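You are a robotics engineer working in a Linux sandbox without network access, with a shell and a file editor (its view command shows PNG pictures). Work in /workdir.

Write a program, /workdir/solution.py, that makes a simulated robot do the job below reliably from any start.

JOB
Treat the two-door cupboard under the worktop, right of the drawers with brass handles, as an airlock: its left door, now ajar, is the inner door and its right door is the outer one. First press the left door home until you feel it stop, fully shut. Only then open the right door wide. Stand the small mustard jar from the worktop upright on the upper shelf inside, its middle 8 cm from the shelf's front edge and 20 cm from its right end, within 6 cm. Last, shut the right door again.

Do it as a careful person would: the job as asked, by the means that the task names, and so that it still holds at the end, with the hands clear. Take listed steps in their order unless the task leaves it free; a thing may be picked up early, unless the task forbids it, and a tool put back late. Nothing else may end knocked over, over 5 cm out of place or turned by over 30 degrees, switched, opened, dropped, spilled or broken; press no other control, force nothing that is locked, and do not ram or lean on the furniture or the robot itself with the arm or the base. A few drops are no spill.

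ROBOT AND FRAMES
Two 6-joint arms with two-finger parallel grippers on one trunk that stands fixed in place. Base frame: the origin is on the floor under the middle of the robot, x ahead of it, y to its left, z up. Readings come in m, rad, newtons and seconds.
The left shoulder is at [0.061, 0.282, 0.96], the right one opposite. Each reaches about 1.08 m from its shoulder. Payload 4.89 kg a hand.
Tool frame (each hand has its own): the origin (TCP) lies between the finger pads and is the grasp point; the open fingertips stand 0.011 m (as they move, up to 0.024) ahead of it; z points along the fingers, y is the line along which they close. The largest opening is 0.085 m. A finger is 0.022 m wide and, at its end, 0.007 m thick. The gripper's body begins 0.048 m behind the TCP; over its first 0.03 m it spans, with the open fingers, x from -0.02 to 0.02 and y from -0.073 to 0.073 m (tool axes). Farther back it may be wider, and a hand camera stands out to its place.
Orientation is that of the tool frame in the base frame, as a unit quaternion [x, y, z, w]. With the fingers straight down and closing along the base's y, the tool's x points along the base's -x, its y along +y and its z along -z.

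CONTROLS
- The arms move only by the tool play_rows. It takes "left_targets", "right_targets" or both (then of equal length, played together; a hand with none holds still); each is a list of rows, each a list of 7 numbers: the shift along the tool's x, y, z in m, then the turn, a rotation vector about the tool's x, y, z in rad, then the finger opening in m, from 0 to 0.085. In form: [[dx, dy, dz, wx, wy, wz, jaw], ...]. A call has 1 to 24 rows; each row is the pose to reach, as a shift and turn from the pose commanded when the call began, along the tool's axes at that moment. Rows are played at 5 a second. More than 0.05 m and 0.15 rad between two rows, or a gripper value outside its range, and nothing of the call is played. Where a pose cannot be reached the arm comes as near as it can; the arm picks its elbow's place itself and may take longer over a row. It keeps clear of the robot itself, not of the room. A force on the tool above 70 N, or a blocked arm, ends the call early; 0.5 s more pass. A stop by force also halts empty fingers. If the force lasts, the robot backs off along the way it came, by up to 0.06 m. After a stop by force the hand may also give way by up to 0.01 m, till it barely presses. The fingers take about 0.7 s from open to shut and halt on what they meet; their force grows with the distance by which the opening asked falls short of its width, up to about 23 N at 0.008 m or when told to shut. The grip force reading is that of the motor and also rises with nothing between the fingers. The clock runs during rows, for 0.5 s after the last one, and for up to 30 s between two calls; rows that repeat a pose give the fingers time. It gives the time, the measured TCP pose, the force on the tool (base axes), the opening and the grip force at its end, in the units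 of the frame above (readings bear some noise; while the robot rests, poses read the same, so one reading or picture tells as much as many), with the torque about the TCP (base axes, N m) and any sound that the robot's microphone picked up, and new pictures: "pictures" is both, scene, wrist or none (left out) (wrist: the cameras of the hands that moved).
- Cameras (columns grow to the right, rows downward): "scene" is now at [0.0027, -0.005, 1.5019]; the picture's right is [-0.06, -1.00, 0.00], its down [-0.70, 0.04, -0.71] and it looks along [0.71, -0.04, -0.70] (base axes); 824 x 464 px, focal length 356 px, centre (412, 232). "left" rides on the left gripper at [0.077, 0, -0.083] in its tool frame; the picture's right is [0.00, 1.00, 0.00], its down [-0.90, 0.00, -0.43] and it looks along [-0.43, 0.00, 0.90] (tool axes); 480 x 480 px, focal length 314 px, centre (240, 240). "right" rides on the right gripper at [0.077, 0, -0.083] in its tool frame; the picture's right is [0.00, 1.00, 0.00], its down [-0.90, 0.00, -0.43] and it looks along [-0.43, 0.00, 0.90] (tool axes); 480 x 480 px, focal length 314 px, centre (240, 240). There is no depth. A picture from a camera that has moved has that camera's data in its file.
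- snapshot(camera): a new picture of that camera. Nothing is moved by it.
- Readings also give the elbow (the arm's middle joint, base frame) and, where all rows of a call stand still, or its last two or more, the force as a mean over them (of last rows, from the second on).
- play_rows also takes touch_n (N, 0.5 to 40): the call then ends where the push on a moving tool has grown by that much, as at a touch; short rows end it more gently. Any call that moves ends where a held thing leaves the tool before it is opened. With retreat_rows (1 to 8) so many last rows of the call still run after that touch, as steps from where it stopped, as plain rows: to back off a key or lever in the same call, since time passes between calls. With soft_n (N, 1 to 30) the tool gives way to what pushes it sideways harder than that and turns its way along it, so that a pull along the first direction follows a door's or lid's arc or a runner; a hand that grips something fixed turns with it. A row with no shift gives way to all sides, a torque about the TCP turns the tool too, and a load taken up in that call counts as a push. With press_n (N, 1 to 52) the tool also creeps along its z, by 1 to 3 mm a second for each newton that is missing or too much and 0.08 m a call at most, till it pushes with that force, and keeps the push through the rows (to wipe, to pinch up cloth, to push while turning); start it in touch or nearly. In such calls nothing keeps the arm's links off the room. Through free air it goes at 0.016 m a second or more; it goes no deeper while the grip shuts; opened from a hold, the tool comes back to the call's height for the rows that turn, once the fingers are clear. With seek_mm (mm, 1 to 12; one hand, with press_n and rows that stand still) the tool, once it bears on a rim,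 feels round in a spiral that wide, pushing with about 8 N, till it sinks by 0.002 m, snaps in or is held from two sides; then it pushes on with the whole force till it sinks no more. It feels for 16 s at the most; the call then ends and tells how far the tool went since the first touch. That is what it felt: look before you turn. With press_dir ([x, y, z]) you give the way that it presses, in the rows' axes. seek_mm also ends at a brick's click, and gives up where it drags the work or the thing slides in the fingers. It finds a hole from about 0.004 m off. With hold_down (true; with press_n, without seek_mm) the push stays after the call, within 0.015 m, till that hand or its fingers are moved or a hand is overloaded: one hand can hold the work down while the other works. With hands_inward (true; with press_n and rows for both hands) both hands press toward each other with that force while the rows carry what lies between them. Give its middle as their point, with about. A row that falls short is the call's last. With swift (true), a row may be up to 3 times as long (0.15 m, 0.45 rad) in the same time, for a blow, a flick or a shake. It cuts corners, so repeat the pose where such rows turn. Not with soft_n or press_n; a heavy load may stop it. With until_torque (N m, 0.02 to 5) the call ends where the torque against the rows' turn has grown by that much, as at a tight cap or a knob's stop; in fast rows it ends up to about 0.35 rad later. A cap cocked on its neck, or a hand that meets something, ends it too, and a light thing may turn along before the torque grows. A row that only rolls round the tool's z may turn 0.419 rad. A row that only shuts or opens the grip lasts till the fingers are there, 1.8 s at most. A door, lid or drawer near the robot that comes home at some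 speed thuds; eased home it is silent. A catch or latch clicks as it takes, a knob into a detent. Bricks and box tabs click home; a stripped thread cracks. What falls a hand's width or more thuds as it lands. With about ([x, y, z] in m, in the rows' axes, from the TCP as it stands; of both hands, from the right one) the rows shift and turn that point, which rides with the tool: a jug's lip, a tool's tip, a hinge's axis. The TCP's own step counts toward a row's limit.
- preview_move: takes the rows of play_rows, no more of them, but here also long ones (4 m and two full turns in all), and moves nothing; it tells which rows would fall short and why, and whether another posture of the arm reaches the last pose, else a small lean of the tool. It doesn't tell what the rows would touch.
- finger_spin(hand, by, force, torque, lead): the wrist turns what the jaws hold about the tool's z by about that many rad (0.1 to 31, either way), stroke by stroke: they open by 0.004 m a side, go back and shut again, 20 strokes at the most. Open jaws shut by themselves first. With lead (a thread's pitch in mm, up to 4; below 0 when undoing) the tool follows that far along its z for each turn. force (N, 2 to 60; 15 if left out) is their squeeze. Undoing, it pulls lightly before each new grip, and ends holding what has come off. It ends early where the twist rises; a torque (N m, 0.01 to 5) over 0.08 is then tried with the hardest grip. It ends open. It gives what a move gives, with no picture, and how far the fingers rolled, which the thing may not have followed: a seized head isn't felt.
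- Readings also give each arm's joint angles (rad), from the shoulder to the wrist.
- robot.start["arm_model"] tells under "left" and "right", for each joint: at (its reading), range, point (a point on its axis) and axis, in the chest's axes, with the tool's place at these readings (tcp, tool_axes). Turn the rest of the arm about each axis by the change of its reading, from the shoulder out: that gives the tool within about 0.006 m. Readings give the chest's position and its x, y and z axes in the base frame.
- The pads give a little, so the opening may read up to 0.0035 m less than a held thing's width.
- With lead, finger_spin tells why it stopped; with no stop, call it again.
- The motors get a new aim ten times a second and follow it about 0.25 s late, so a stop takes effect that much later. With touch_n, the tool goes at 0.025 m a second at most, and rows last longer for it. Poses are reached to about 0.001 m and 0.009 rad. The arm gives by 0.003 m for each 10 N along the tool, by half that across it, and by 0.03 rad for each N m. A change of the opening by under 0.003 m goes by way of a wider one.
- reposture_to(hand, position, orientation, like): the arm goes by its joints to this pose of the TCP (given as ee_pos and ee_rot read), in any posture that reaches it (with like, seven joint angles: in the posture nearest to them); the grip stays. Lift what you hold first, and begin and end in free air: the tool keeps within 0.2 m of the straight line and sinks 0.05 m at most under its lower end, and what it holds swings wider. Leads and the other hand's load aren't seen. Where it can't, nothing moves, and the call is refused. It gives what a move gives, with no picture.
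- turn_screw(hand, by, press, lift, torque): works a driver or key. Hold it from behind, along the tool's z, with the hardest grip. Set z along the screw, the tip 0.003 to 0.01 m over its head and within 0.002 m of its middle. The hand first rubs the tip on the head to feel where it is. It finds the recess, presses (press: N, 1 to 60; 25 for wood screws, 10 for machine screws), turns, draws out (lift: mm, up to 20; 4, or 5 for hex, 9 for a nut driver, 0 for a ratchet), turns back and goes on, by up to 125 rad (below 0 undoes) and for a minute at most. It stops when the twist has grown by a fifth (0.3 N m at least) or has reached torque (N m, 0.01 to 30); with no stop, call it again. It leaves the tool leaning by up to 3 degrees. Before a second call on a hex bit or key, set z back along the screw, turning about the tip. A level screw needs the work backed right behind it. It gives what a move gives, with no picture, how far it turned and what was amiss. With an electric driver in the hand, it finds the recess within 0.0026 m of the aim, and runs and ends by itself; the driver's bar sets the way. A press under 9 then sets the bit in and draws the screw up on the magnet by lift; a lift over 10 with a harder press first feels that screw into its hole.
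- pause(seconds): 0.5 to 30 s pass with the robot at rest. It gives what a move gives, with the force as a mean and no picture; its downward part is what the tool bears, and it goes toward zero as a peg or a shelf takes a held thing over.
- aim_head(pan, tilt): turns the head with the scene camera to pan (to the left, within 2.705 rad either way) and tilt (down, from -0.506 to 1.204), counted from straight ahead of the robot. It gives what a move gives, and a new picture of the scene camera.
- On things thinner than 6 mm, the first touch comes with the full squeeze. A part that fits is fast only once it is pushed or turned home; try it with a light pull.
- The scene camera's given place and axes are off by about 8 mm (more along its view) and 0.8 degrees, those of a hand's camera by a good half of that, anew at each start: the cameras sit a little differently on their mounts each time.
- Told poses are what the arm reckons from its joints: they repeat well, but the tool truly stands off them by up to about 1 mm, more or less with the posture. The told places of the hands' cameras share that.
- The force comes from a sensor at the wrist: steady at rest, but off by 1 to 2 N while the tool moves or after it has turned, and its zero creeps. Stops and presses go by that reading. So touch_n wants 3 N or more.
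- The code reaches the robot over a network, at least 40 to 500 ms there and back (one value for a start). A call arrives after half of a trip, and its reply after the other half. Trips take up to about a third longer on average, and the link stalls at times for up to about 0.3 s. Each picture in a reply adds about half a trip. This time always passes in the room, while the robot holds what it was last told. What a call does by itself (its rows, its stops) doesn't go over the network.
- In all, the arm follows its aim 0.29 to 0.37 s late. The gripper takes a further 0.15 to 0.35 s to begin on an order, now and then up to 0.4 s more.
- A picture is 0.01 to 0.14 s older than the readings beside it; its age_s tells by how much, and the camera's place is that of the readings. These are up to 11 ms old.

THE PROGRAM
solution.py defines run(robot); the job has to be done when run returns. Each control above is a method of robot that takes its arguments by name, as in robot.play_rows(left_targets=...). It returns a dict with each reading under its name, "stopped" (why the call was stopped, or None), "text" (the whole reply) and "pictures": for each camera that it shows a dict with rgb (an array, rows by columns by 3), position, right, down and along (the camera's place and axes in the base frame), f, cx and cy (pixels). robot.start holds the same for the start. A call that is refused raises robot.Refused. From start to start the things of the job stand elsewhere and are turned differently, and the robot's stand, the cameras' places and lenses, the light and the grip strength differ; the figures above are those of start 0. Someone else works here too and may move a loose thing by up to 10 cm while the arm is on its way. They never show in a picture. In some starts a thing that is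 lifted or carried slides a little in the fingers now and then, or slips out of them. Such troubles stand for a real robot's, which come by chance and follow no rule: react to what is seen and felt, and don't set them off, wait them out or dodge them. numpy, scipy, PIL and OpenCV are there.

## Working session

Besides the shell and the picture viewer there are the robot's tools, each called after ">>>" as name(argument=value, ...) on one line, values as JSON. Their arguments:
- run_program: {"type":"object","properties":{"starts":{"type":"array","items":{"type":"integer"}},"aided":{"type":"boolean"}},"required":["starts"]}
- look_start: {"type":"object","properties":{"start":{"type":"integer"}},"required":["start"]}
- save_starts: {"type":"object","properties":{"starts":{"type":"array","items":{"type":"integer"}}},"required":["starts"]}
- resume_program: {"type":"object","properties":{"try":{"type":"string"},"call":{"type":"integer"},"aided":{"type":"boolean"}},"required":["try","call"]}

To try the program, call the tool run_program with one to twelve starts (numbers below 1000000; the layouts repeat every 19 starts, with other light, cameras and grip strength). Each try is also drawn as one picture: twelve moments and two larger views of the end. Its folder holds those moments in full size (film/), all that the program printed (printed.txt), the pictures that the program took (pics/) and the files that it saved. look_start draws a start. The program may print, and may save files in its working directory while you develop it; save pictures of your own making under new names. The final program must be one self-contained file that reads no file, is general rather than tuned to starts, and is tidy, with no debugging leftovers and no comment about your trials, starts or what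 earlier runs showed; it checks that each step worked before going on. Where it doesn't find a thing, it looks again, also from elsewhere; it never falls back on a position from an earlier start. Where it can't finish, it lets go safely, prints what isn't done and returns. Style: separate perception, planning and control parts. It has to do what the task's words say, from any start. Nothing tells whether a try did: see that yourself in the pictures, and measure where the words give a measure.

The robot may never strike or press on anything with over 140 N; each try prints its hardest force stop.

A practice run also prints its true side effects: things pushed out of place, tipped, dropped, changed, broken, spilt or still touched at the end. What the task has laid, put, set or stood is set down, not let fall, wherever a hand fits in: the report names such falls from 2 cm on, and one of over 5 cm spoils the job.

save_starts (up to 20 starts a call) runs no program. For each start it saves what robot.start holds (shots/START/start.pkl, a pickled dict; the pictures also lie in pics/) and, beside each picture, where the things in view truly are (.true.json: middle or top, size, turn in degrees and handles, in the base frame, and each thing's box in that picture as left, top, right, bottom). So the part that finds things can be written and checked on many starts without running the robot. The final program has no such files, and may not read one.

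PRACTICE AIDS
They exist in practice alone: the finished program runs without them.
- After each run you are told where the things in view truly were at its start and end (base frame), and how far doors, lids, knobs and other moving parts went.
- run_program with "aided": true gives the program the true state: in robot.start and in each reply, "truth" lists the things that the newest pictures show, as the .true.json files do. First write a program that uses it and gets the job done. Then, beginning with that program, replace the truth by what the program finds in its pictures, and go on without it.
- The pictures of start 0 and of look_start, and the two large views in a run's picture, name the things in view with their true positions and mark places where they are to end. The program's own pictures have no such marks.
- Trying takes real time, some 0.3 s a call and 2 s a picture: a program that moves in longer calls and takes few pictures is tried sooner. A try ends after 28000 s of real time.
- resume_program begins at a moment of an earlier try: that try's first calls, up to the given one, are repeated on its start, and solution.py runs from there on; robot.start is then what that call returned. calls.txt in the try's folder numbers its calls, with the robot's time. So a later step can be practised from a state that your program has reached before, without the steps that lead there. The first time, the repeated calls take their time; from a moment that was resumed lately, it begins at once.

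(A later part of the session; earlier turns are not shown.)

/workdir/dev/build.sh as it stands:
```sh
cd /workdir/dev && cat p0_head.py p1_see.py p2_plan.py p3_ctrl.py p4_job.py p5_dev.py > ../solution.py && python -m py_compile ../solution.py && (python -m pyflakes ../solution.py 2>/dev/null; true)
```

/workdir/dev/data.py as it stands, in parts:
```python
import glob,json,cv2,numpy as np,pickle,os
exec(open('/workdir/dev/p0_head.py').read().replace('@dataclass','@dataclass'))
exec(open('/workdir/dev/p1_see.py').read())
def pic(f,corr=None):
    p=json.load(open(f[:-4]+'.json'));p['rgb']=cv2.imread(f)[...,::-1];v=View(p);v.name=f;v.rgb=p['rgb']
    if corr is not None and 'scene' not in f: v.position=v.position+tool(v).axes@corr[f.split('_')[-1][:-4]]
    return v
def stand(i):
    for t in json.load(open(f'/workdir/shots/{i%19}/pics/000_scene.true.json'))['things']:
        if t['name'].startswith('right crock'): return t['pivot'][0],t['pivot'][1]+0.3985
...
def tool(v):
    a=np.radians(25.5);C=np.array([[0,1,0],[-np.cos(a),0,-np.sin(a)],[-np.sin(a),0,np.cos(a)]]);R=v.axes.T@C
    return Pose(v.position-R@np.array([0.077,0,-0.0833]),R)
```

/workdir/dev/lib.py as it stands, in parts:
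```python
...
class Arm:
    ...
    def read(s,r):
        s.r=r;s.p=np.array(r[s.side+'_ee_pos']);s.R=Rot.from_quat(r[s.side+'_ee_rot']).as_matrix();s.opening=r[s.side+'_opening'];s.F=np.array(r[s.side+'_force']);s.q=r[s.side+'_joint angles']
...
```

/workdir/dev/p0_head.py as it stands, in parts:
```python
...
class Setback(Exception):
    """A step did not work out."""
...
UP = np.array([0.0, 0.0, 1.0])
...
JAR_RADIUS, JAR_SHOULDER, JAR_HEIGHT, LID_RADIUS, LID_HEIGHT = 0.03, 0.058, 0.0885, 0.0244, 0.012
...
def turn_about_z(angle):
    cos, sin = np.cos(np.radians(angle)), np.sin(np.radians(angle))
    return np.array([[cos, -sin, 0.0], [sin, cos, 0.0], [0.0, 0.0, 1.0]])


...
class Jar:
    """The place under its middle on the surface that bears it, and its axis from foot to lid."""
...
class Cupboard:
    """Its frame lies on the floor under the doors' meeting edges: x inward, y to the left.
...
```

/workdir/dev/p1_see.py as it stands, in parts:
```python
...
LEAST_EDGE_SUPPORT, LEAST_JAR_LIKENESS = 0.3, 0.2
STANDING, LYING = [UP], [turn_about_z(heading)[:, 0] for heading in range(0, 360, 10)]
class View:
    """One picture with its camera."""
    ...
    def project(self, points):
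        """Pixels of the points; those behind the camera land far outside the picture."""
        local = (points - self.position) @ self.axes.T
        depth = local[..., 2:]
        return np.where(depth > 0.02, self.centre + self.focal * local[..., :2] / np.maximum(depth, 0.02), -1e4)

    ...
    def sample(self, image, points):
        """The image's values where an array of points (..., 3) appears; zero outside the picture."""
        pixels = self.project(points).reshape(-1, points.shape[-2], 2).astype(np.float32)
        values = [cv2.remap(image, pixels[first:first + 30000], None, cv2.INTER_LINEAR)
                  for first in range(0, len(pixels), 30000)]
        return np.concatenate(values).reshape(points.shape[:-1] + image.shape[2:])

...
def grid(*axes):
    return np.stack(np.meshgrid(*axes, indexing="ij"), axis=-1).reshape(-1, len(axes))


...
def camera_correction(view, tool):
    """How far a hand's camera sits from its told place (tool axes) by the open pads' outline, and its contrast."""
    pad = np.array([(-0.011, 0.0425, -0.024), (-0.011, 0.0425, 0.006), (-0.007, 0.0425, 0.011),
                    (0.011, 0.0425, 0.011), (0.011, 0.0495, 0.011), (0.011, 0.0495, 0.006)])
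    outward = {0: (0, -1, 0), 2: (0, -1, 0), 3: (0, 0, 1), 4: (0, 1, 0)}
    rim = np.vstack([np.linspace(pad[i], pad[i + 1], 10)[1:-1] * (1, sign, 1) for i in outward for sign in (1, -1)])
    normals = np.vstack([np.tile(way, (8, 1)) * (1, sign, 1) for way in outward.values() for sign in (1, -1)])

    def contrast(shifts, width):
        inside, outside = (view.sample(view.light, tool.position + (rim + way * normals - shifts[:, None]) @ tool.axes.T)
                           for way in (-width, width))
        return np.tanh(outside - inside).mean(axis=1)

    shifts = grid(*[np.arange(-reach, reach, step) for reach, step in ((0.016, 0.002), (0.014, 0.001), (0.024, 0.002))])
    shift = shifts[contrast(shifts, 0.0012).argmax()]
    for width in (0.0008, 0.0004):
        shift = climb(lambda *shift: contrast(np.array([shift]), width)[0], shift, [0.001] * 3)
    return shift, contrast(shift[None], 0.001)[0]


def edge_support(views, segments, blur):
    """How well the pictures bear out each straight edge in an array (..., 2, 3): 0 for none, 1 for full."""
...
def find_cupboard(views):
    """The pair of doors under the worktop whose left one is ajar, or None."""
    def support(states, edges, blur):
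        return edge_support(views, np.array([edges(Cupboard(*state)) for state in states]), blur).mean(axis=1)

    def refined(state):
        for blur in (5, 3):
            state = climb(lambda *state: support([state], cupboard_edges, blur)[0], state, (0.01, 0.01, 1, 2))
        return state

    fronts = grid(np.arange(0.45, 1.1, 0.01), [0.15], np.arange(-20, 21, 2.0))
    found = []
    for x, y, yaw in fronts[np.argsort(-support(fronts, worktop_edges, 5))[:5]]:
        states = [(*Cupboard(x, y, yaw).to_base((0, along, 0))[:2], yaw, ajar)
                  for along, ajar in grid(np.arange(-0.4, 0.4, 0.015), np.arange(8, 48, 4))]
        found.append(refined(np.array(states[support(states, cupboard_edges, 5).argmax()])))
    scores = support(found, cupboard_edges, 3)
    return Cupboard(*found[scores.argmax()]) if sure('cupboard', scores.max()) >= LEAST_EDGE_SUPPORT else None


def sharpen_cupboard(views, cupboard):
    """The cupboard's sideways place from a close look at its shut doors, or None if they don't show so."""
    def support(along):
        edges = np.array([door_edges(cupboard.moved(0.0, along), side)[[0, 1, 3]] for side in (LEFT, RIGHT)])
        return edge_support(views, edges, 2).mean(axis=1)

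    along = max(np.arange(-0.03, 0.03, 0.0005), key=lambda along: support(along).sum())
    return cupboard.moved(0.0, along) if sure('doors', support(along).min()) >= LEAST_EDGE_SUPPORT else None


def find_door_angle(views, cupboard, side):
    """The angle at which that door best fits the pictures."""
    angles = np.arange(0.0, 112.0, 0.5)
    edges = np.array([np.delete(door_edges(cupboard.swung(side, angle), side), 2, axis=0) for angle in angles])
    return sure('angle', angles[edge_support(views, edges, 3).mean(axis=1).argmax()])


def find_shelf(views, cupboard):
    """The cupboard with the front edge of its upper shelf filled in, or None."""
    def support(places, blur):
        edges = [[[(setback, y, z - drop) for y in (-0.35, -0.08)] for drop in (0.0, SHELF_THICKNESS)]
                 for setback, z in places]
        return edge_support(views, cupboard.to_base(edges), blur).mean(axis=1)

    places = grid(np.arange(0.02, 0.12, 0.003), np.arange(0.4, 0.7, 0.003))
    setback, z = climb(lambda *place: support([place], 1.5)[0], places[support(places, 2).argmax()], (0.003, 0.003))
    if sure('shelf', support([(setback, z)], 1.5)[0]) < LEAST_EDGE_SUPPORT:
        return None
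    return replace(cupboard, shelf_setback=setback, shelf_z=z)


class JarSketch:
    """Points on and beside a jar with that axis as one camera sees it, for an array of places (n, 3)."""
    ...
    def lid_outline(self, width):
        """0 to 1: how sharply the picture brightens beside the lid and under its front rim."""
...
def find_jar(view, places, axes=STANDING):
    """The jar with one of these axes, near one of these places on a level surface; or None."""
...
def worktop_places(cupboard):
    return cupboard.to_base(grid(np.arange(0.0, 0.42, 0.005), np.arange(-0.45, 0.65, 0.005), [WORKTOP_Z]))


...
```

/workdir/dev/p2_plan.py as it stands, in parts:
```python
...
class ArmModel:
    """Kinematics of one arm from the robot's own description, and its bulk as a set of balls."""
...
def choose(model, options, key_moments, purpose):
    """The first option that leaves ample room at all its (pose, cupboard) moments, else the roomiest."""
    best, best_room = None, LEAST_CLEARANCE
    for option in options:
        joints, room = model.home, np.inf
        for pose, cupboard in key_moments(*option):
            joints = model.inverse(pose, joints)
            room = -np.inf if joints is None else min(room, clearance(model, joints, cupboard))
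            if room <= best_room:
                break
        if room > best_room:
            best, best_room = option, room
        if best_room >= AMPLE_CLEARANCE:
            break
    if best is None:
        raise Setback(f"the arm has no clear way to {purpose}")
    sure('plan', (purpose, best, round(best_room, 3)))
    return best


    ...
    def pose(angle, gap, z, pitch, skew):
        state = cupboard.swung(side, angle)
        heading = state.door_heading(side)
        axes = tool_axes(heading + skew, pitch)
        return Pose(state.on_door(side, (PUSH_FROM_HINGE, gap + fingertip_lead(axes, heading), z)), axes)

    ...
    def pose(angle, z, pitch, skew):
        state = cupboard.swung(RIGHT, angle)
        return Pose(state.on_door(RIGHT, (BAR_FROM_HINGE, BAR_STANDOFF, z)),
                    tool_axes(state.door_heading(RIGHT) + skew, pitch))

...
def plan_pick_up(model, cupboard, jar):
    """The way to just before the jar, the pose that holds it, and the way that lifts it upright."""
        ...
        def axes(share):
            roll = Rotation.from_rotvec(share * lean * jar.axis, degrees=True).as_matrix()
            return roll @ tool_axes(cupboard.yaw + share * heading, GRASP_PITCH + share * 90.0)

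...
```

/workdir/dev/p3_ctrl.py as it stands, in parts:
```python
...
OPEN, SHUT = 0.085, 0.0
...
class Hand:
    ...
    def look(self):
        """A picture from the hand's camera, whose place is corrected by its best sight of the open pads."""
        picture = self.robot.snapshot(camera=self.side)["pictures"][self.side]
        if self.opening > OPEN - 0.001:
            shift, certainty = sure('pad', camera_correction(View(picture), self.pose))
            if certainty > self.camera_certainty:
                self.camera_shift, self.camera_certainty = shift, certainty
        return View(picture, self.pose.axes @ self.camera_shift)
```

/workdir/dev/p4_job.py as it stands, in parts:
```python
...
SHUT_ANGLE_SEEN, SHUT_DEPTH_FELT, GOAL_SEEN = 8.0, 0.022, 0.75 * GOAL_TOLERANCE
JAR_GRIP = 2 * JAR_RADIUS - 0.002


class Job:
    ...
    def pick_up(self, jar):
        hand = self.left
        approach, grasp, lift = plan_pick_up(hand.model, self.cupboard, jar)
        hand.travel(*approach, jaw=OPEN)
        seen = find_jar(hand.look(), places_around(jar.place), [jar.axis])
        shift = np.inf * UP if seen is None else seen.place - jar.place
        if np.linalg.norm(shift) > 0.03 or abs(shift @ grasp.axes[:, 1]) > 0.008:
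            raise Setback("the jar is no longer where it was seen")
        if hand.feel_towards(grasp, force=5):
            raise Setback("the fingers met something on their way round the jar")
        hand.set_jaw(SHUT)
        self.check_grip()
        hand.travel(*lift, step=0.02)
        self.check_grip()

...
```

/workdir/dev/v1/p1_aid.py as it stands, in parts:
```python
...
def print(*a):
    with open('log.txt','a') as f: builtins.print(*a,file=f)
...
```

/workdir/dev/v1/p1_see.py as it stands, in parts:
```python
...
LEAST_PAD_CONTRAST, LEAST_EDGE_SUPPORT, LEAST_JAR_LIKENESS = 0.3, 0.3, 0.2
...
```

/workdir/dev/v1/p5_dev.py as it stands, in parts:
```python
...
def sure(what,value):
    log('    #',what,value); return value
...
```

```bash
cd /workdir/dev && python - <<'E'
s=open('p4_job.py').read()
old='''        shift = np.inf * UP if seen is None else seen.place - jar.place
        if np.linalg.norm(shift) > 0.03 or abs(shift @ grasp.axes[:, 1]) > 0.008:
            raise Setback("the jar is no longer where it was seen")
'''
new='''        if seen is None or (np.abs((seen.place - jar.place) @ grasp.axes) > GRASP_LEEWAY).any():
            raise Setback("the jar is no longer where it was seen")
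'''
assert old in s
s=s.replace(old,new)
s=s.replace("JAR_GRIP = 2 * JAR_RADIUS - 0.002\n","JAR_GRIP = 2 * JAR_RADIUS - 0.002\nGRASP_LEEWAY = (0.02, 0.008, 0.023)\n")
open('p4_job.py','w').write(s)
s=open('data.py').read()
s=s.replace("exec(open('/workdir/dev/p0_head.py')","SURE=[]\ndef sure(w,v):\n    SURE.append((w,v));return v\nexec(open('/workdir/dev/p0_head.py')",1)
open('data.py','w').write(s)
E
cat > t8.py <<'E'
from data import *
import time
exec(open('p2_plan.py').read())
fs=sorted(glob.glob('/workdir/runs/009_start21/pics/*.png'));X,Y=stand(21);c=Cupboard(X,Y,0,0,98,0.037,0.52)
for i in range(len(fs)):
    t=time.time();v=pic(fs[i]);find_jar(v,worktop_places(c),LYING);a=SURE[-1][1];find_jar(v,worktop_places(c));print(i,fs[i][-14:],v.position.round(2),a,'| standing',SURE[-1][1][:3])
print(time.time()-t)
m=ArmModel(pickle.load(open('/workdir/shots/2/start.pkl','rb')),'left')
for x,y in ((0.75,0.2),(0.8,0.0),(0.85,0.2),(0.9,0.1),(0.95,0.2),(1.0,0.2)):
    o=[]
    for h in range(-180,180,30):
        try: plan_pick_up(m,c,Jar(np.array([x,y,0.9]),turn_about_z(h)[:,0]));o.append('%d:%d,%d'%(h,*SURE[-1][1][1]))
        except Setback: o.append('%d:--'%h)
    print(x,y,*o)
E
time python t8.py
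```

```text
0 s/000_left.png [0.43 0.25 1.23] (array([0.8266, 0.174 , 0.9   ]), 0.45, 0.19, array([ 0.98, -0.17,  0.  ])) | standing (array([0.8367, 0.1663, 0.9   ]), 0.53, 0.43)
1 /000_right.png [ 0.46 -0.16  1.26] (array([0.7571, 0.1333, 0.9   ]), 0.42, 0.16, array([1., 0., 0.])) | standing (array([0.815, 0.117, 0.9  ]), 0.08, 0.34)
2 /000_scene.png [ 0.  -0.   1.5] (array([0.8922, 0.3237, 0.9   ]), 0.23, 0.47, array([-0.87,  0.5 ,  0.  ])) | standing (array([0.8608, 0.1659, 0.9   ]), 0.6, 0.59)
3 /003_scene.png [0.   0.01 1.5 ] (array([0.7377, 0.7564, 0.9   ]), 0.17, 0.46, array([-0.98, -0.17,  0.  ])) | standing (array([0.8667, 0.166 , 0.9   ]), 0.63, 0.63)
4 /004_scene.png [0.   0.01 1.5 ] (array([0.8646, 0.1775, 0.9   ]), 0.27, 0.27, array([1., 0., 0.])) | standing (array([0.8661, 0.1659, 0.9   ]), 0.63, 0.63)
5 s/005_left.png [0.34 0.52 1.16] (array([0.8675, 0.1018, 0.9   ]), 0.24, 0.28, array([0.98, 0.17, 0.  ])) | standing (array([0.8334, 0.1699, 0.9   ]), 0.68, 0.48)
6 /006_right.png [ 0.35 -0.32  1.16] (array([0.7323, 0.4631, 0.9   ]), 0.24, 0.23, array([0.5 , 0.87, 0.  ])) | standing (array([0.839 , 0.1629, 0.9   ]), 0.61, 0.69)
7 /015_right.png [0.43 0.1  0.92] (array([0.7223, 0.1256, 0.9   ]), 0.31, 0.28, array([0., 1., 0.])) | standing (array([0.9035, 0.1825, 0.9   ]), 0.4, 0.31)
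8 s/038_left.png [ 0.52 -0.02  0.87] (array([ 0.702 , -0.3335,  0.9   ]), 0.0, 0.0, array([1., 0., 0.])) | standing (array([ 0.702 , -0.3335,  0.9   ]), 0.0, 0.0)
9 s/040_left.png [ 0.51 -0.05  0.62] (array([1.1418, 0.5113, 0.9   ]), 0.0, 0.05, array([0.87, 0.5 , 0.  ])) | standing (array([ 0.702 , -0.3335,  0.9   ]), 0.0, 0.0)
10 /044_scene.png [0.   0.01 1.5 ] (array([0.864 , 0.1772, 0.9   ]), 0.29, 0.28, array([1., 0., 0.])) | standing (array([0.8661, 0.1659, 0.9   ]), 0.64, 0.63)
11 /045_scene.png [0.   0.01 1.5 ] (array([0.8646, 0.1775, 0.9   ]), 0.27, 0.27, array([1., 0., 0.])) | standing (array([0.8661, 0.1659, 0.9   ]), 0.63, 0.63)
12 s/046_left.png [0.34 0.51 1.16] (array([0.8687, 0.1012, 0.9   ]), 0.26, 0.29, array([0.98, 0.17, 0.  ])) | standing (array([0.8346, 0.169 , 0.9   ]), 0.68, 0.47)
13 s/048_left.png [0.67 0.17 1.12] (array([0.8227, 0.167 , 0.9   ]), 0.57, 0.18, array([0.98, 0.17, 0.  ])) | standing (array([0.8425, 0.1674, 0.9   ]), 0.64, 0.52)
14 s/051_left.png [0.66 0.17 1.  ] (array([0.8449, 0.1939, 0.9   ]), 0.25, 0.15, array([-0.77, -0.64,  0.  ])) | standing (array([0.8456, 0.1678, 0.9   ]), 0.62, 0.57)
15 /062_scene.png [0.   0.01 1.5 ] (array([0.9103, 0.0857, 0.9   ]), 0.44, 0.39, array([ 0.17, -0.98,  0.  ])) | standing (array([1.0644, 0.2823, 0.9   ]), 0.07, 0.26)
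16 /063_scene.png [0.   0.01 1.5 ] (array([0.9103, 0.0857, 0.9   ]), 0.44, 0.39, array([ 0.17, -0.98,  0.  ])) | standing (array([1.0641, 0.2811, 0.9   ]), 0.07, 0.27)
17 s/064_left.png [0.34 0.52 1.16] (array([0.8324, 0.6554, 0.9   ]), 0.22, 0.24, array([0.17, 0.98, 0.  ])) | standing (array([0.8955, 0.5986, 0.9   ]), 0.24, 0.42)
18 s/066_left.png [0.7  0.6  1.12] (array([1.0467, 0.4289, 0.9   ]), 0.23, 0.23, array([-0.34,  0.94,  0.  ])) | standing (array([0.845 , 0.7339, 0.9   ]), 0.23, 0.06)
19 /069_scene.png [0.   0.03 1.51] (array([0.9148, 0.0816, 0.9   ]), 0.31, 0.3, array([-0., -1.,  0.])) | standing (array([1.0686, 0.2805, 0.9   ]), 0.13, 0.3)
20 /070_scene.png [0.   0.03 1.51] (array([0.9118, 0.0824, 0.9   ]), 0.43, 0.34, array([ 0.17, -0.98,  0.  ])) | standing (array([1.0691, 0.2808, 0.9   ]), 0.13, 0.3)
21 s/071_left.png [0.42 0.4  1.2 ] (array([ 0.8147, -0.106 ,  0.9   ]), 0.37, 0.33, array([ 0.98, -0.17,  0.  ])) | standing (array([0.9987, 0.2938, 0.9   ]), 0.08, 0.24)
22 /073_scene.png [-0.    0.    1.49] (array([0.9385, 0.0886, 0.9   ]), 0.38, 0.35, array([ 0.17, -0.98,  0.  ])) | standing (array([1.0657, 0.2844, 0.9   ]), 0.09, 0.27)
23 /074_scene.png [-0.    0.    1.49] (array([0.911 , 0.0883, 0.9   ]), 0.41, 0.33, array([ 0.17, -0.98,  0.  ])) | standing (array([1.0651, 0.2841, 0.9   ]), 0.1, 0.28)
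24 s/075_left.png [0.42 0.62 1.2 ] (array([0.8411, 0.7639, 0.9   ]), 0.25, 0.26, array([0.64, 0.77, 0.  ])) | standing (array([0.812 , 0.7533, 0.9   ]), 0.13, 0.11)
25 /077_scene.png [0.   0.01 1.5 ] (array([0.9113, 0.0857, 0.9   ]), 0.44, 0.37, array([ 0.17, -0.98,  0.  ])) | standing (array([1.0677, 0.2823, 0.9   ]), 0.11, 0.3)
26 /078_scene.png [0.   0.01 1.5 ] (array([0.911, 0.086, 0.9  ]), 0.46, 0.4, array([ 0.17, -0.98,  0.  ])) | standing (array([1.0674, 0.2823, 0.9   ]), 0.14, 0.32)
27 s/079_left.png [0.34 0.52 1.16] (array([0.825 , 0.6545, 0.9   ]), 0.24, 0.24, array([0.5 , 0.87, 0.  ])) | standing (array([0.9157, 0.6043, 0.9   ]), 0.24, 0.43)
28 s/081_left.png [0.71 0.6  1.12] (array([0.866 , 0.7441, 0.9   ]), 0.31, 0.2, array([0.64, 0.77, 0.  ])) | standing (array([0.8477, 0.7335, 0.9   ]), 0.23, 0.05)
29 /084_scene.png [0.   0.03 1.51] (array([0.9113, 0.0827, 0.9   ]), 0.42, 0.32, array([ 0.17, -0.98,  0.  ])) | standing (array([0.9127, 0.0376, 0.9   ]), 0.05, 0.12)
30 /085_scene.png [0.   0.03 1.51] (array([0.9112, 0.0833, 0.9   ]), 0.43, 0.33, array([ 0.17, -0.98,  0.  ])) | standing (array([0.8968, 0.0379, 0.9   ]), 0.05, 0.14)
31 s/086_left.png [0.42 0.4  1.2 ] (array([ 0.8146, -0.1053,  0.9   ]), 0.35, 0.31, array([ 0.98, -0.17,  0.  ])) | standing (array([1.0007, 0.2932, 0.9   ]), 0.08, 0.23)
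32 /088_scene.png [-0.   -0.    1.49] (array([0.9076, 0.0886, 0.9   ]), 0.41, 0.39, array([ 0.17, -0.98,  0.  ])) | standing (array([1.0645, 0.2832, 0.9   ]), 0.08, 0.28)
33 /089_scene.png [-0.   -0.    1.49] (array([0.9077, 0.088 , 0.9   ]), 0.42, 0.39, array([ 0.17, -0.98,  0.  ])) | standing (array([1.066 , 0.2841, 0.9   ]), 0.08, 0.28)
34 s/090_left.png [0.42 0.62 1.2 ] (array([0.8223, 0.0885, 0.9   ]), 0.24, 0.29, array([ 0.98, -0.17,  0.  ])) | standing (array([0.8093, 0.7492, 0.9   ]), 0.15, 0.12)
35 /092_scene.png [0.   0.01 1.5 ] (array([0.9107, 0.086 , 0.9   ]), 0.4, 0.35, array([ 0.17, -0.98,  0.  ])) | standing (array([1.0666, 0.2823, 0.9   ]), 0.16, 0.31)
36 /093_scene.png [0.   0.01 1.5 ] (array([0.9083, 0.0866, 0.9   ]), 0.43, 0.38, array([ 0.17, -0.98,  0.  ])) | standing (array([1.0668, 0.2823, 0.9   ]), 0.13, 0.29)
37 s/094_left.png [0.34 0.51 1.16] (array([0.8253, 0.6598, 0.9   ]), 0.23, 0.26, array([0.64, 0.77, 0.  ])) | standing (array([0.9056, 0.6037, 0.9   ]), 0.24, 0.43)
38 s/096_left.png [0.71 0.61 1.12] (array([1.036 , 0.4826, 0.9   ]), 0.17, 0.25, array([ 0.64, -0.77,  0.  ])) | standing (array([0.8474, 0.7351, 0.9   ]), 0.24, 0.06)
39 /098_scene.png [0.   0.03 1.51] (array([0.9088, 0.083 , 0.9   ]), 0.43, 0.32, array([ 0.17, -0.98,  0.  ])) | standing (array([0.9138, 0.0375, 0.9   ]), 0.07, 0.14)
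40 /099_scene.png [0.   0.03 1.51] (array([0.9085, 0.083 , 0.9   ]), 0.43, 0.32, array([ 0.17, -0.98,  0.  ])) | standing (array([0.9138, 0.0378, 0.9   ]), 0.08, 0.15)
41 s/100_left.png [0.42 0.4  1.2 ] (array([ 0.8081, -0.0964,  0.9   ]), 0.28, 0.3, array([ 0.98, -0.17,  0.  ])) | standing (array([1.0011, 0.2935, 0.9   ]), 0.08, 0.21)
42 /102_scene.png [-0.   -0.    1.49] (array([0.9085, 0.0883, 0.9   ]), 0.43, 0.38, array([ 0.17, -0.98,  0.  ])) | standing (array([1.0653, 0.2846, 0.9   ]), 0.08, 0.29)
43 /103_scene.png [-0.   -0.    1.49] (array([0.9074, 0.088 , 0.9   ]), 0.43, 0.38, array([ 0.17, -0.98,  0.  ])) | standing (array([1.0662, 0.2846, 0.9   ]), 0.09, 0.28)
44 s/104_left.png [0.42 0.62 1.2 ] (array([0.8401, 0.7604, 0.9   ]), 0.23, 0.26, array([0.64, 0.77, 0.  ])) | standing (array([0.828 , 0.7626, 0.9   ]), 0.21, 0.03)
45 /106_scene.png [0.   0.01 1.5 ] (array([0.91  , 0.0854, 0.9   ]), 0.44, 0.36, array([ 0.17, -0.98,  0.  ])) | standing (array([0.8968, 0.0393, 0.9   ]), 0.04, 0.15)
46 /107_scene.png [0.   0.01 1.5 ] (array([0.9101, 0.086 , 0.9   ]), 0.44, 0.36, array([ 0.17, -0.98,  0.  ])) | standing (array([0.8986, 0.0399, 0.9   ]), 0.03, 0.14)
47 s/108_left.png [0.34 0.51 1.16] (array([0.8268, 0.6551, 0.9   ]), 0.23, 0.24, array([0.5 , 0.87, 0.  ])) | standing (array([0.9124, 0.6037, 0.9   ]), 0.2, 0.42)
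48 /110_scene.png [0.   0.03 1.51] (array([0.9115, 0.083 , 0.9   ]), 0.35, 0.32, array([ 0.17, -0.98,  0.  ])) | standing (array([1.0696, 0.2806, 0.9   ]), 0.14, 0.29)
49 /111_scene.png [0.   0.03 1.51] (array([0.9115, 0.0833, 0.9   ]), 0.35, 0.33, array([ 0.17, -0.98,  0.  ])) | standing (array([1.0702, 0.2809, 0.9   ]), 0.14, 0.31)
50 s/112_left.png [0.42 0.4  1.2 ] (array([ 0.8149, -0.1053,  0.9   ]), 0.36, 0.33, array([ 0.98, -0.17,  0.  ])) | standing (array([0.9993, 0.2941, 0.9   ]), 0.07, 0.21)
51 /114_scene.png [-0.    0.    1.49] (array([0.9092, 0.0874, 0.9   ]), 0.46, 0.37, array([ 0.17, -0.98,  0.  ])) | standing (array([0.895 , 0.0414, 0.9   ]), 0.04, 0.13)
52 /115_scene.png [-0.    0.    1.49] (array([0.9086, 0.0886, 0.9   ]), 0.47, 0.42, array([ 0.17, -0.98,  0.  ])) | standing (array([0.8926, 0.0405, 0.9   ]), 0.08, 0.16)
53 s/116_left.png [0.42 0.61 1.2 ] (array([0.8413, 0.763 , 0.9   ]), 0.23, 0.26, array([0.64, 0.77, 0.  ])) | standing (array([0.8147, 0.7527, 0.9   ]), 0.09, 0.11)
54 /118_scene.png [0.   0.01 1.5 ] (array([0.9101, 0.0857, 0.9   ]), 0.45, 0.36, array([ 0.17, -0.98,  0.  ])) | standing (array([1.0675, 0.2826, 0.9   ]), 0.15, 0.32)
55 /119_scene.png [0.   0.01 1.5 ] (array([0.9115, 0.0863, 0.9   ]), 0.45, 0.38, array([ 0.17, -0.98,  0.  ])) | standing (array([1.0664, 0.2821, 0.9   ]), 0.16, 0.33)
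56 s/120_left.png [0.34 0.52 1.16] (array([0.8272, 0.6563, 0.9   ]), 0.24, 0.24, array([0.34, 0.94, 0.  ])) | standing (array([0.9154, 0.6052, 0.9   ]), 0.23, 0.43)
57 s/122_left.png [0.71 0.61 1.12] (array([0.8666, 0.7384, 0.9   ]), 0.21, 0.23, array([0.5 , 0.87, 0.  ])) | standing (array([0.8651, 0.7101, 0.9   ]), 0.01, 0.05)
58 /124_scene.png [0.   0.03 1.51] (array([0.9085, 0.083 , 0.9   ]), 0.4, 0.36, array([ 0.17, -0.98,  0.  ])) | standing (array([0.7712, 0.7271, 0.9   ]), 0.05, 0.29)
59 /125_scene.png [0.   0.03 1.51] (array([0.9085, 0.083 , 0.9   ]), 0.4, 0.36, array([ 0.17, -0.98,  0.  ])) | standing (array([0.7721, 0.7271, 0.9   ]), 0.05, 0.3)
60 s/126_left.png [0.42 0.39 1.2 ] (array([ 0.8093, -0.0988,  0.9   ]), 0.32, 0.32, array([ 0.98, -0.17,  0.  ])) | standing (array([1.0007, 0.2914, 0.9   ]), 0.09, 0.23)
61 /128_scene.png [-0.    0.    1.49] (array([0.9077, 0.0877, 0.9   ]), 0.48, 0.41, array([ 0.17, -0.98,  0.  ])) | standing (array([0.8929, 0.0411, 0.9   ]), 0.06, 0.14)
62 /129_scene.png [-0.   -0.    1.49] (array([0.9086, 0.0883, 0.9   ]), 0.46, 0.4, array([ 0.17, -0.98,  0.  ])) | standing (array([1.0657, 0.2832, 0.9   ]), 0.15, 0.31)
63 s/130_left.png [0.42 0.62 1.2 ] (array([0.84  , 0.7598, 0.9   ]), 0.25, 0.26, array([0.64, 0.77, 0.  ])) | standing (array([0.7202, 0.7456, 0.9   ]), 0.12, 0.0)
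3.871122360229492
0.75 0.2 -180:-180,0 -150:-150,0 -120:-120,0 -90:-90,0 -60:-60,20 -30:-- 0:-- 30:29,-20 60:59,0 90:90,0 120:119,0 150:150,0
0.8 0.0 -180:-180,10 -150:-150,10 -120:-120,20 -90:-- -60:-- -30:-- 0:-- 30:-- 60:59,-10 90:90,-10 120:119,-10 150:--
0.85 0.2 -180:-180,0 -150:-150,0 -120:-120,0 -90:-90,10 -60:-- -30:-- 0:-- 30:-- 60:59,-10 90:90,0 120:119,0 150:150,0
0.9 0.1 -180:-180,20 -150:-150,20 -120:-120,20 -90:-- -60:-- -30:-- 0:-- 30:-- 60:-- 90:90,-20 120:119,-10 150:--
0.95 0.2 -180:-180,20 -150:-150,20 -120:-120,20 -90:-- -60:-- -30:-- 0:-- 30:-- 60:-- 90:90,-20 120:119,-10 150:150,-20
1.0 0.2 -180:-- -150:-- -120:-- -90:-- -60:-- -30:-- 0:-- 30:-- 60:-- 90:-- 120:-- 150:--
real	5m20.181s
user	4m49.876s
sys	0m36.322s
```

```bash
cd /workdir/dev && mkdir -p lying && cp p0_head.py p1_see.py p2_plan.py p3_ctrl.py p4_job.py lying/ && ls v1 && for f in p0_head.py p1_see.py p2_plan.py p3_ctrl.py p4_job.py; do diff v1/$f $f | grep -v '^>' ; done
```

```text
p0_head.py
p1_aid.py
p1_see.py
p1_see_old.py
p2_plan.py
p3_ctrl.py
p4_aid.py
p4_job.py
p5_dev.py
p6_fault.py
65a66,78
6c6,7
< LEAST_PAD_CONTRAST, LEAST_EDGE_SUPPORT, LEAST_JAR_LIKENESS = 0.3, 0.3, 0.2
---
62c63
<     """How far a hand's camera sits from its told place (tool axes) by the open pads' outline, or None."""
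---
78c79
<     return shift if sure('pads', contrast(shift[None], 0.001)[0]) >= LEAST_PAD_CONTRAST else None
---
165c166
<     """Points on and beside a jar as one camera sees it, for arrays of middles and axes (n, 3)."""
---
167,169c168,170
<     def __init__(self, view, middles, axes):
<         self.view, self.axes = view, np.broadcast_to(axes, middles.shape)[:, None]
<         self.feet = middles[:, None] - JAR_HEIGHT / 2 * self.axes
---
171,174c172,175
<         level = sight - (sight * self.axes).sum(axis=-1, keepdims=True) * self.axes
<         self.distance = np.linalg.norm(level, axis=-1, keepdims=True) + 1e-6
<         self.front = level / self.distance
<         self.side = np.cross(self.axes, self.front)
---
179c180
<         return self.feet + height * self.axes + radius * (np.cos(bearing) * self.front + np.sin(bearing) * self.side)
---
185c186
<         return self.feet + height * self.axes + radius * (lean * self.front + sign * np.sqrt(1 - lean ** 2) * self.side)
---
217,229c218,234
< def find_jar(view, places):
<     """The foot of the upright jar, near one of the given places on a level surface, or None."""
<     middles = places + JAR_HEIGHT / 2 * UP
<     middle = middles[JarSketch(view, middles, UP).likeness().argmax()]
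<     width = max(1.5 * np.linalg.norm(middle - view.position) / view.focal, 0.0005)
<     for reach, step in ((0.03, 0.0015), (0.003, 0.0003)):
<         near = middle + grid(np.arange(-reach, reach, step), np.arange(-reach, reach, step), [0.0])
<         sketch = JarSketch(view, near, UP)
<         likeness, outline = sketch.likeness(), sketch.lid_outline(width)
<         best = (outline * likeness ** 0.2).argmax()
<         middle = near[best]
<     sure('jar', (middle.round(4), likeness[best].round(2), outline[best].round(2)))
<     return middle - JAR_HEIGHT / 2 * UP if likeness[best] >= LEAST_JAR_LIKENESS else None
---
240,241c245,246
< def places_around(foot):
<     return foot + grid(np.arange(-0.13, 0.13, 0.003), np.arange(-0.13, 0.13, 0.003), [0.0])
---
187,188c187,188
< def plan_close_look(model, cupboard, foot):
<     """A pose from which the hand's camera looks steeply down on the jar at `foot`."""
---
190c190
<         return Pose(foot + turn_about_z(cupboard.yaw) @ (-back, 0.0, height), tool_axes(cupboard.yaw, pitch))
---
196,199c196,227
< def holding_pose(cupboard, foot, skew):
<     """Fingers round the body of the jar at `foot`, from the front."""
<     heading = cupboard.yaw + skew
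<     return Pose(foot + turn_about_z(heading) @ (-0.003, 0.0, GRASP_HEIGHT), tool_axes(heading, GRASP_PITCH))
---
201,208c229
< 
< def plan_grasp(model, cupboard, foot):
<     def key_moments(skew):
<         grasp = holding_pose(cupboard, foot, skew)
<         return [(pose, cupboard) for pose in (grasp.backed(GRASP_RUN_UP), grasp, grasp.shifted(CARRY_LIFT * UP))]
< 
<     options = [(skew,) for skew in (0, -10, 10, -20, -30)]
<     return holding_pose(cupboard, foot, *choose(model, options, key_moments, "grasp the jar"))
---
214c235
<         down = holding_pose(cupboard, cupboard.goal() - short * turn_about_z(cupboard.yaw)[:, 0], skew)
---
15c15
<         self.camera_shift = None
---
69c69
<         """A picture from the hand's camera, whose place is corrected once it has seen its open pads."""
---
71,73c71,75
<         if self.camera_shift is None and self.opening > OPEN - 0.001:
<             self.camera_shift = camera_correction(View(picture), self.pose)
<         return View(picture, 0.0 if self.camera_shift is None else self.pose.axes @ self.camera_shift)
---
11a12
63c64
<         """The jar's foot: sighted from afar, then confirmed from close by."""
---
66,68c67,69
<                 foot = self.look_closely(find_jar(view, shelf_places(self.cupboard)))
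<                 if foot is not None:
<                     return foot
---
70,78c71,81
<         for views in self.overviews(self.left):
<             for view in views:
<                 foot = self.look_closely(find_jar(view, worktop_places(self.cupboard)))
<                 if foot is not None:
<                     return foot
<         raise Setback("the jar is not seen standing anywhere")
< 
<     def look_closely(self, foot):
<         """The sighted jar's foot as seen from just above it, following it if it is moved; or None."""
---
80c83
<             if foot is None:
---
82,86c85,89
<             aim = foot
<             self.left.travel(plan_close_look(self.left.model, self.cupboard, aim), jaw=OPEN)
<             foot = find_jar(self.left.look(), places_around(aim))
<             if foot is not None and np.linalg.norm(foot - aim) < 0.04:
<                 return foot
---
101c104
<         if not stopped or abs(sure('depth', depth)) > SHUT_DEPTH_FELT:
---
169c172
<     def pick_up(self, foot):
---
171,174c174,177
<         grasp = plan_grasp(hand.model, self.cupboard, foot)
<         hand.travel(grasp.backed(GRASP_RUN_UP), jaw=OPEN)
<         seen = find_jar(hand.look(), places_around(foot))
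<         if seen is None or abs((seen - foot) @ grasp.axes[:, 1]) > 0.008 or np.linalg.norm(seen - foot) > 0.03:
---
180c183
<         hand.travel(grasp.shifted(CARRY_LIFT * UP), step=0.02)
---
194,195c197,198
<     def at_goal(self, foot):
<         return foot is not None and np.linalg.norm(foot - self.cupboard.goal()) < GOAL_SEEN
---
200,202c203,205
<         foot = self.locate_jar()
<         if not self.at_goal(foot):
<             self.pick_up(foot)
---
```

```bash
cd /workdir && ls runs | sed 's/_start.*//' | uniq -c; ls runs/011_start2002 runs/011_start2002/pics; cat runs/011_start2002/calls.txt | cut -c1-110 | head -70; cat dev/t7.py
```

```text
      1 002
      1 003
      1 004
      3 005
     10 006
      3 007
     12 008
     10 009
     12 010
     12 011
runs/011_start2002:
calls.txt
film
film.png
log.txt
pics
printed.txt
solution.py

runs/011_start2002/pics:
000_left.json
000_left.png
000_right.json
000_right.png
000_scene.json
000_scene.png
003_scene.json
003_scene.png
004_scene.json
004_scene.png
005_left.json
005_left.png
006_right.json
006_right.png
016_right.json
016_right.png
038_left.json
038_left.png
040_left.json
040_left.png
044_scene.json
044_scene.png
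045_scene.json
045_scene.png
046_left.json
046_left.png
048_left.json
048_left.png
051_left.json
051_left.png
064_scene.json
064_scene.png
065_scene.json
065_scene.png
066_left.json
066_left.png
068_left.json
068_left.png
070_left.json
070_left.png
082_left.json
082_left.png
103_scene.json
103_scene.png
104_scene.json
104_scene.png
105_left.json
105_left.png
106_right.json
106_right.png
1 1.9 s play_rows
2 3.9 s play_rows
3 5.0 s aim_head
4 5.2 s snapshot
5 5.3 s snapshot
6 6.1 s snapshot
7 11.8 s play_rows
8 16.7 s play_rows
9 22.0 s play_rows
10 24.7 s play_rows
11 26.9 s play_rows
12 30.9 s play_rows
13 30.9 s snapshot
14 33.4 s play_rows
15 36.7 s play_rows
16 39.2 s play_rows
17 44.5 s play_rows
18 45.9 s play_rows
19 48.4 s play_rows
20 53.2 s play_rows
21 55.9 s play_rows
22 57.5 s play_rows
23 62.2 s play_rows
24 64.5 s play_rows
25 66.0 s play_rows
26 68.2 s play_rows
27 72.7 s play_rows
28 75.2 s play_rows
29 75.3 s snapshot
30 77.2 s play_rows
31 77.3 s snapshot
32 80.5 s play_rows
33 84.2 s play_rows
34 85.3 s aim_head
35 85.4 s snapshot
36 85.5 s snapshot
37 90.0 s play_rows
38 90.1 s snapshot
39 91.8 s play_rows
40 91.9 s snapshot
41 96.3 s play_rows
42 98.3 s play_rows
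43 101.3 s play_rows
44 102.2 s play_rows
45 103.5 s play_rows
46 105.7 s play_rows
47 106.5 s play_rows
48 108.0 s play_rows
49 111.5 s play_rows
50 112.6 s aim_head
51 112.7 s snapshot
52 112.8 s snapshot
53 116.5 s play_rows
54 116.5 s snapshot
55 118.4 s play_rows
56 118.5 s snapshot
57 122.9 s play_rows
58 124.9 s play_rows
59 126.2 s play_rows
60 130.1 s play_rows
61 135.6 s play_rows
62 139.6 s play_rows
63 141.7 s play_rows
64 143.4 s play_rows
65 143.5 s snapshot
66 147.3 s play_rows
67 150.9 s play_rows
68 152.6 s play_rows
69 155.3 s play_rows
70 156.9 s play_rows
import sys,re,glob,json,numpy as np
def vec(s): return np.array([float(x) for x in re.findall(r'-?\d+\.?\d*(?:e-?\d+)?',s)])
def jar(i):
    for f in ('scene','left'):
        for t in json.load(open(f'/workdir/shots/{i%19}/pics/000_{f}.true.json'))['things']:
            if t['name']=='mustard jar': return np.array(t['centre'][:2])
o=[]
for r in sorted(sum([glob.glob(f'/workdir/runs/{a}_start*') for a in sys.argv[1:]],[])):
    n=int(r.split('start')[-1]);L=open(r+'/log.txt').read().split('\n')
    J=[vec(re.sub(r'np.float\d+','',l)) for l in L if l.startswith('    # jar')]
    o.append('%d:%s'%(n,(1000*(J[1][:2]-jar(n))).round().astype(int)))
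print(*o)
```

```bash
cd /workdir/dev && cat > t9.py <<'E'
import sys,glob,json,cv2,numpy as np
from data import View,grid,stand
out=[];tiles=[]
for r in sorted(sum([glob.glob(f'/workdir/runs/{a}_start*') for a in sys.argv[1:]],[])):
    n=int(r.split('start')[-1]);X,Y=stand(n)
    fs=sorted(glob.glob(r+'/pics/*_scene.png'));a,b=fs[2],fs[-1]
    A,B=[cv2.GaussianBlur(cv2.imread(f).astype(np.float32),(0,0),2) for f in (a,b)]
    B*=A.mean()/B.mean()
    p=json.load(open(a[:-4]+'.json'));p['rgb']=A;v=View(p)
    poly=v.project(np.array([[X,-0.7,0.9],[X,0.9,0.9],[X+0.6,0.9,1.1],[X+0.6,-0.7,1.1]]))
    m=np.zeros(A.shape[:2],np.uint8);cv2.fillPoly(m,[poly.astype(np.int32)],1)
    d=((np.abs(A-B).max(2)>22)&(m>0)).astype(np.uint8)
    k,l,st,c=cv2.connectedComponentsWithStats(cv2.dilate(d,np.ones((5,5))))
    out.append('%d:%s'%(n,[(int(c[i][0]),int(c[i][1]),int(st[i][4])) for i in range(1,k) if st[i][4]>120]))
print(*out,sep='\n')
E
python t9.py 008 010 011 | tr -d ' '
```

```text
20:[(364,165,1614),(711,223,164)]
21:[(403,154,1574),(674,170,129),(708,209,728)]
22:[(415,160,1135),(625,165,339),(214,163,124),(611,195,433)]
23:[(406,150,1236),(653,218,398),(699,213,144)]
24:[(386,150,1378),(652,215,136)]
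25:[(409,174,1584)]
26:[(384,149,935)]
28:[(373,146,1618)]
29:[(368,169,1463)]
30:[(419,155,1202),(659,217,196)]
31:[(421,177,1190)]
32:[(374,138,1533)]
1001:[(383,149,1084)]
1002:[(379,167,1227)]
1003:[(728,139,315),(353,167,1649),(670,160,433),(643,204,1013),(738,207,236),(667,222,422),(711,219,165),(629,232,277),(715,243,172)]
1004:[(373,158,1290)]
1005:[(403,153,1281),(695,180,311),(645,179,143)]
1006:[(429,156,1209)]
1007:[(405,131,1306),(658,155,192)]
1008:[(375,175,1264),(236,178,293)]
33:[(382,173,1083),(646,222,507),(673,226,188)]
35:[(378,160,1120)]
36:[(406,146,1415)]
37:[(431,153,1617),(680,159,441),(665,192,428)]
2001:[(409,183,1200),(648,221,532),(684,227,121)]
2002:[(383,137,1054),(640,180,1060)]
2003:[(372,115,1224),(672,162,504),(664,185,150)]
2004:[(376,142,1759),(691,178,146),(728,212,466),(760,213,160)]
2005:[(370,180,1132),(634,219,155),(653,224,160),(666,225,166)]
2006:[(426,155,1336),(659,164,315),(650,183,167),(634,208,750),(720,205,279),(676,220,749)]
2007:[(425,153,1693),(750,210,176),(735,212,147)]
2008:[(380,145,1155),(639,165,339),(630,192,363),(686,202,194)]
2009:[(377,172,1170),(668,226,122)]
2010:[(349,172,1624),(720,153,324),(660,179,601),(633,218,827),(730,216,380),(650,233,485),(699,230,267)]
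2011:[(368,150,1449)]
2012:[(402,147,1439),(693,155,415),(741,186,319),(682,179,228),(679,194,207)]
```

```bash
cd /workdir/dev && cp v1/p0_head.py v1/p1_see.py v1/p2_plan.py v1/p3_ctrl.py v1/p4_job.py . && python - <<'E'
import re
def edit(f,pairs):
    s=open(f).read()
    for a,b in pairs:
        assert s.count(a)==1,(f,a,s.count(a))
        s=s.replace(a,b)
    assert 'sure(' not in s.replace('measure(',''),f
    open(f,'w').write(s)
edit('p1_see.py',[
("LEAST_PAD_CONTRAST, LEAST_EDGE_SUPPORT, LEAST_JAR_LIKENESS = 0.3, 0.3, 0.2","LEAST_PAD_CONTRAST, LEAST_EDGE_SUPPORT, LEAST_JAR_LIKENESS = 0.3, 0.3, 0.2"),
('''    """How far a hand's camera sits from its told place (tool axes) by the open pads' outline, or None."""''',
 '''    """How far a hand's camera sits from its told place (tool axes), by the open pads; and their contrast."""'''),
("    return shift if sure('pads', contrast(shift[None], 0.001)[0]) >= LEAST_PAD_CONTRAST else None\n","    return shift, contrast(shift[None], 0.001)[0]\n"),
('''        inside, outside = (view.sample(view.light, tool.position + (rim + way * normals - shifts[:, None]) @ tool.axes.T)
                           for way in (-width, width))
        return np.tanh(outside - inside).mean(axis=1)

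    shifts = grid(*[np.arange(-reach, reach, step) for reach, step in ((0.016, 0.002), (0.014, 0.001), (0.024, 0.002))])
''','''        def light(growth):
            return view.sample(view.light, tool.position + (rim + growth * normals - shifts[:, None]) @ tool.axes.T)

        return np.tanh(light(width) - light(-width)).mean(axis=1)

    shifts = grid(np.arange(-0.016, 0.016, 0.002), np.arange(-0.014, 0.014, 0.001), np.arange(-0.024, 0.024, 0.002))
'''),
("sure('cupboard', scores.max())","scores.max()"),
("sure('doors', support(along).min())","support(along).min()"),
("sure('angle', angles[edge_support(views, edges, 3).mean(axis=1).argmax()])","angles[edge_support(views, edges, 3).mean(axis=1).argmax()]"),
("sure('shelf', support([(setback, z)], 1.5)[0])","support([(setback, z)], 1.5)[0]"),
('''    """Points on and beside a jar as one camera sees it, for arrays of middles and axes (n, 3)."""

    def __init__(self, view, middles, axes):
        self.view, self.axes = view, np.broadcast_to(axes, middles.shape)[:, None]
        self.feet = middles[:, None] - JAR_HEIGHT / 2 * self.axes
        sight = view.position - self.feet
        level = sight - (sight * self.axes).sum(axis=-1, keepdims=True) * self.axes
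        self.distance = np.linalg.norm(level, axis=-1, keepdims=True) + 1e-6
        self.front = level / self.distance
        self.side = np.cross(self.axes, self.front)
''','''    """Points on and beside an upright jar as one camera sees it, for an array of places (n, 3)."""

    def __init__(self, view, places):
        self.view, self.feet = view, places[:, None]
        sight = (view.position - self.feet) * (1.0, 1.0, 0.0)
        self.distance = np.linalg.norm(sight, axis=-1, keepdims=True) + 1e-6
        self.front = sight / self.distance
        self.side = np.cross(UP, self.front)
'''),
("self.feet + height * self.axes + radius * (np.cos","self.feet + height * UP + radius * (np.cos"),
("self.feet + height * self.axes + radius * (lean","self.feet + height * UP + radius * (lean"),
('''    middles = places + JAR_HEIGHT / 2 * UP
    middle = middles[JarSketch(view, middles, UP).likeness().argmax()]
    width = max(1.5 * np.linalg.norm(middle - view.position) / view.focal, 0.0005)
    for reach, step in ((0.03, 0.0015), (0.003, 0.0003)):
        near = middle + grid(np.arange(-reach, reach, step), np.arange(-reach, reach, step), [0.0])
        sketch = JarSketch(view, near, UP)
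        likeness, outline = sketch.likeness(), sketch.lid_outline(width)
        best = (outline * likeness ** 0.2).argmax()
        middle = near[best]
    sure('jar', (middle.round(4), likeness[best].round(2), outline[best].round(2)))
    return middle - JAR_HEIGHT / 2 * UP if likeness[best] >= LEAST_JAR_LIKENESS else None
''','''    foot = places[JarSketch(view, places).likeness().argmax()]
    width = max(1.5 * np.linalg.norm(foot + JAR_HEIGHT / 2 * UP - view.position) / view.focal, 0.0005)
    for reach, step in ((0.03, 0.0015), (0.003, 0.0003)):
        near = places_around(foot, reach, step)
        sketch = JarSketch(view, near)
        foot = near[(sketch.lid_outline(width) * sketch.likeness() ** 0.2).argmax()]
    return foot if JarSketch(view, foot[None]).likeness()[0] >= LEAST_JAR_LIKENESS else None
'''),
('''def places_around(foot):
    return foot + grid(np.arange(-0.13, 0.13, 0.003), np.arange(-0.13, 0.13, 0.003), [0.0])''',
'''def places_around(foot, reach=0.13, step=0.003):
    return foot + grid(np.arange(-reach, reach, step), np.arange(-reach, reach, step), [0.0])'''),
])
edit('p2_plan.py',[("    sure('plan', (purpose, best, round(best_room, 3)))\n","")])
edit('p3_ctrl.py',[
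("        self.camera_shift = None\n","        self.camera_shift, self.pad_contrast = np.zeros(3), LEAST_PAD_CONTRAST\n"),
("whose place is corrected once it has seen its open pads.","whose place is corrected by its best sight of the open pads."),
('''        if self.camera_shift is None and self.opening > OPEN - 0.001:
            self.camera_shift = camera_correction(View(picture), self.pose)
        return View(picture, 0.0 if self.camera_shift is None else self.pose.axes @ self.camera_shift)''',
'''        if self.opening > OPEN - 0.001:
            shift, contrast = camera_correction(View(picture), self.pose)
            if contrast > self.pad_contrast:
                self.camera_shift, self.pad_contrast = shift, contrast
        return View(picture, self.pose.axes @ self.camera_shift)'''),
])
edit('p4_job.py',[("abs(sure('depth', depth)) > SHUT_DEPTH_FELT","depth < -SHUT_DEPTH_FELT")])
E
cat p0_head.py p1_see.py p2_plan.py p3_ctrl.py p4_job.py > final.py; python -m pyflakes final.py; awk 'length>120{print FILENAME": "FNR": "length}' final.py; wc final.py; python - <<'E'
import sys;sys.path.insert(0,'/workdir/dev')
import time,final,glob,json,cv2,numpy as np
from scipy.spatial.transform import Rotation
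from data import tool
# pad correction: spread of the estimates within a run, and their contrast
for r in sorted(glob.glob('/workdir/runs/011_start*'))[:12]:
    o=[]
    for f in sorted(glob.glob(r+'/pics/*_left.png'))[1:]:
        p=json.load(open(f[:-4]+'.json'));p['rgb']=cv2.imread(f)[...,::-1];v=final.View(p);t=time.time()
        s,c=final.camera_correction(v,tool(v));dt=time.time()-t
        o.append('%s%.2f'%(str((1000*s).round().astype(int)).replace('  ',' '),c))
    print(r[-4:],*o[:7],'%.2fs'%dt)
E
```

```text
  928  4641 43901 final.py
2001 [6 2 5]0.71 [6 3 5]0.21 [-14 -6  6]0.22 [6 2 5]0.71 [6 2 5]0.69 [5 3 4]0.64 [13 3 3]0.25 0.17s
2002 [-1 6 14]0.62 [ 3 8 10]0.24 [ 3 8 10]0.24 [-1 6 14]0.64 [-1 6 14]0.42 [ 0 5 14]0.41 [-1 6 14]0.64 0.17s
2003 [ 5 -2 0]0.65 [ 9 0 -5]0.24 [ 8 0 -4]0.24 [ 4 -1 1]0.45 [ 2 -2 -1]0.38 [ 4 -1 1]0.35 [12 -2 -1]0.23 0.17s
2004 [ 4 0 -8]0.70 [ 5 0 -9]0.23 [-11 -7  6]0.24 [ 4 0 -8]0.70 [ 4 0 -8]0.42 [ 2 0 -9]0.37 [ 7 -3 24]0.26 0.17s
2005 [-3 -5 5]0.67 [-3 -3 4]0.22 [-2 -9 18]0.25 [-3 -5 5]0.66 [-4 -4 5]0.62 [-3 -3 5]0.40 [ 4 -5 3]0.26 0.17s
2006 [ 6 0 12]0.70 [11 3 6]0.25 [-13 -8  9]0.25 [ 7 0 12]0.72 [ 7 0 12]0.61 [ 7 0 12]0.58 [15 0 10]0.25 0.17s
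2007 [-1 1 4]0.70 [0 2 4]0.21 [6 2 3]0.24 [-1 2 4]0.69 [-1 2 3]0.55 [-1 1 5]0.56 [6 2 3]0.26 0.17s
2008 [-2 -2 -2]0.65 [-2 -2 -2]0.21 [-11 -8  9]0.23 [-3 -2 -1]0.47 [-2 -2 -2]0.45 [-2 -2 -2]0.33 [-3 -3 -4]0.20 0.16s
2009 [-1 3 4]0.75 [1 3 2]0.22 [7 3 2]0.23 [-1 3 4]0.73 [-1 3 5]0.47 [-1 3 5]0.49 [7 3 2]0.25 0.23s
2010 [ 2 2 -6]0.74 [ 2 2 -7]0.24 [ 0 2 -7]0.25 [ 2 2 -6]0.74 [ 2 2 -6]0.64 [ 1 2 -6]0.46 [ 9 2 -7]0.24 0.16s
2011 [-3 -2 3]0.61 [ 4 -2 2]0.25 [-4 -2 2]0.26 [-3 -2 3]0.60 [-4 -1 5]0.32 [-4 -1 5]0.34 [ 4 -2 2]0.27 0.17s
2012 [-2 1 2]0.63 [ 2 3 -3]0.23 [ 6 1 -1]0.23 [-2 1 2]0.51 [-2 1 2]0.65 [-2 1 0]0.55 [ 6 1 -1]0.26 0.16s
python3.13: No module named pyflakes
```

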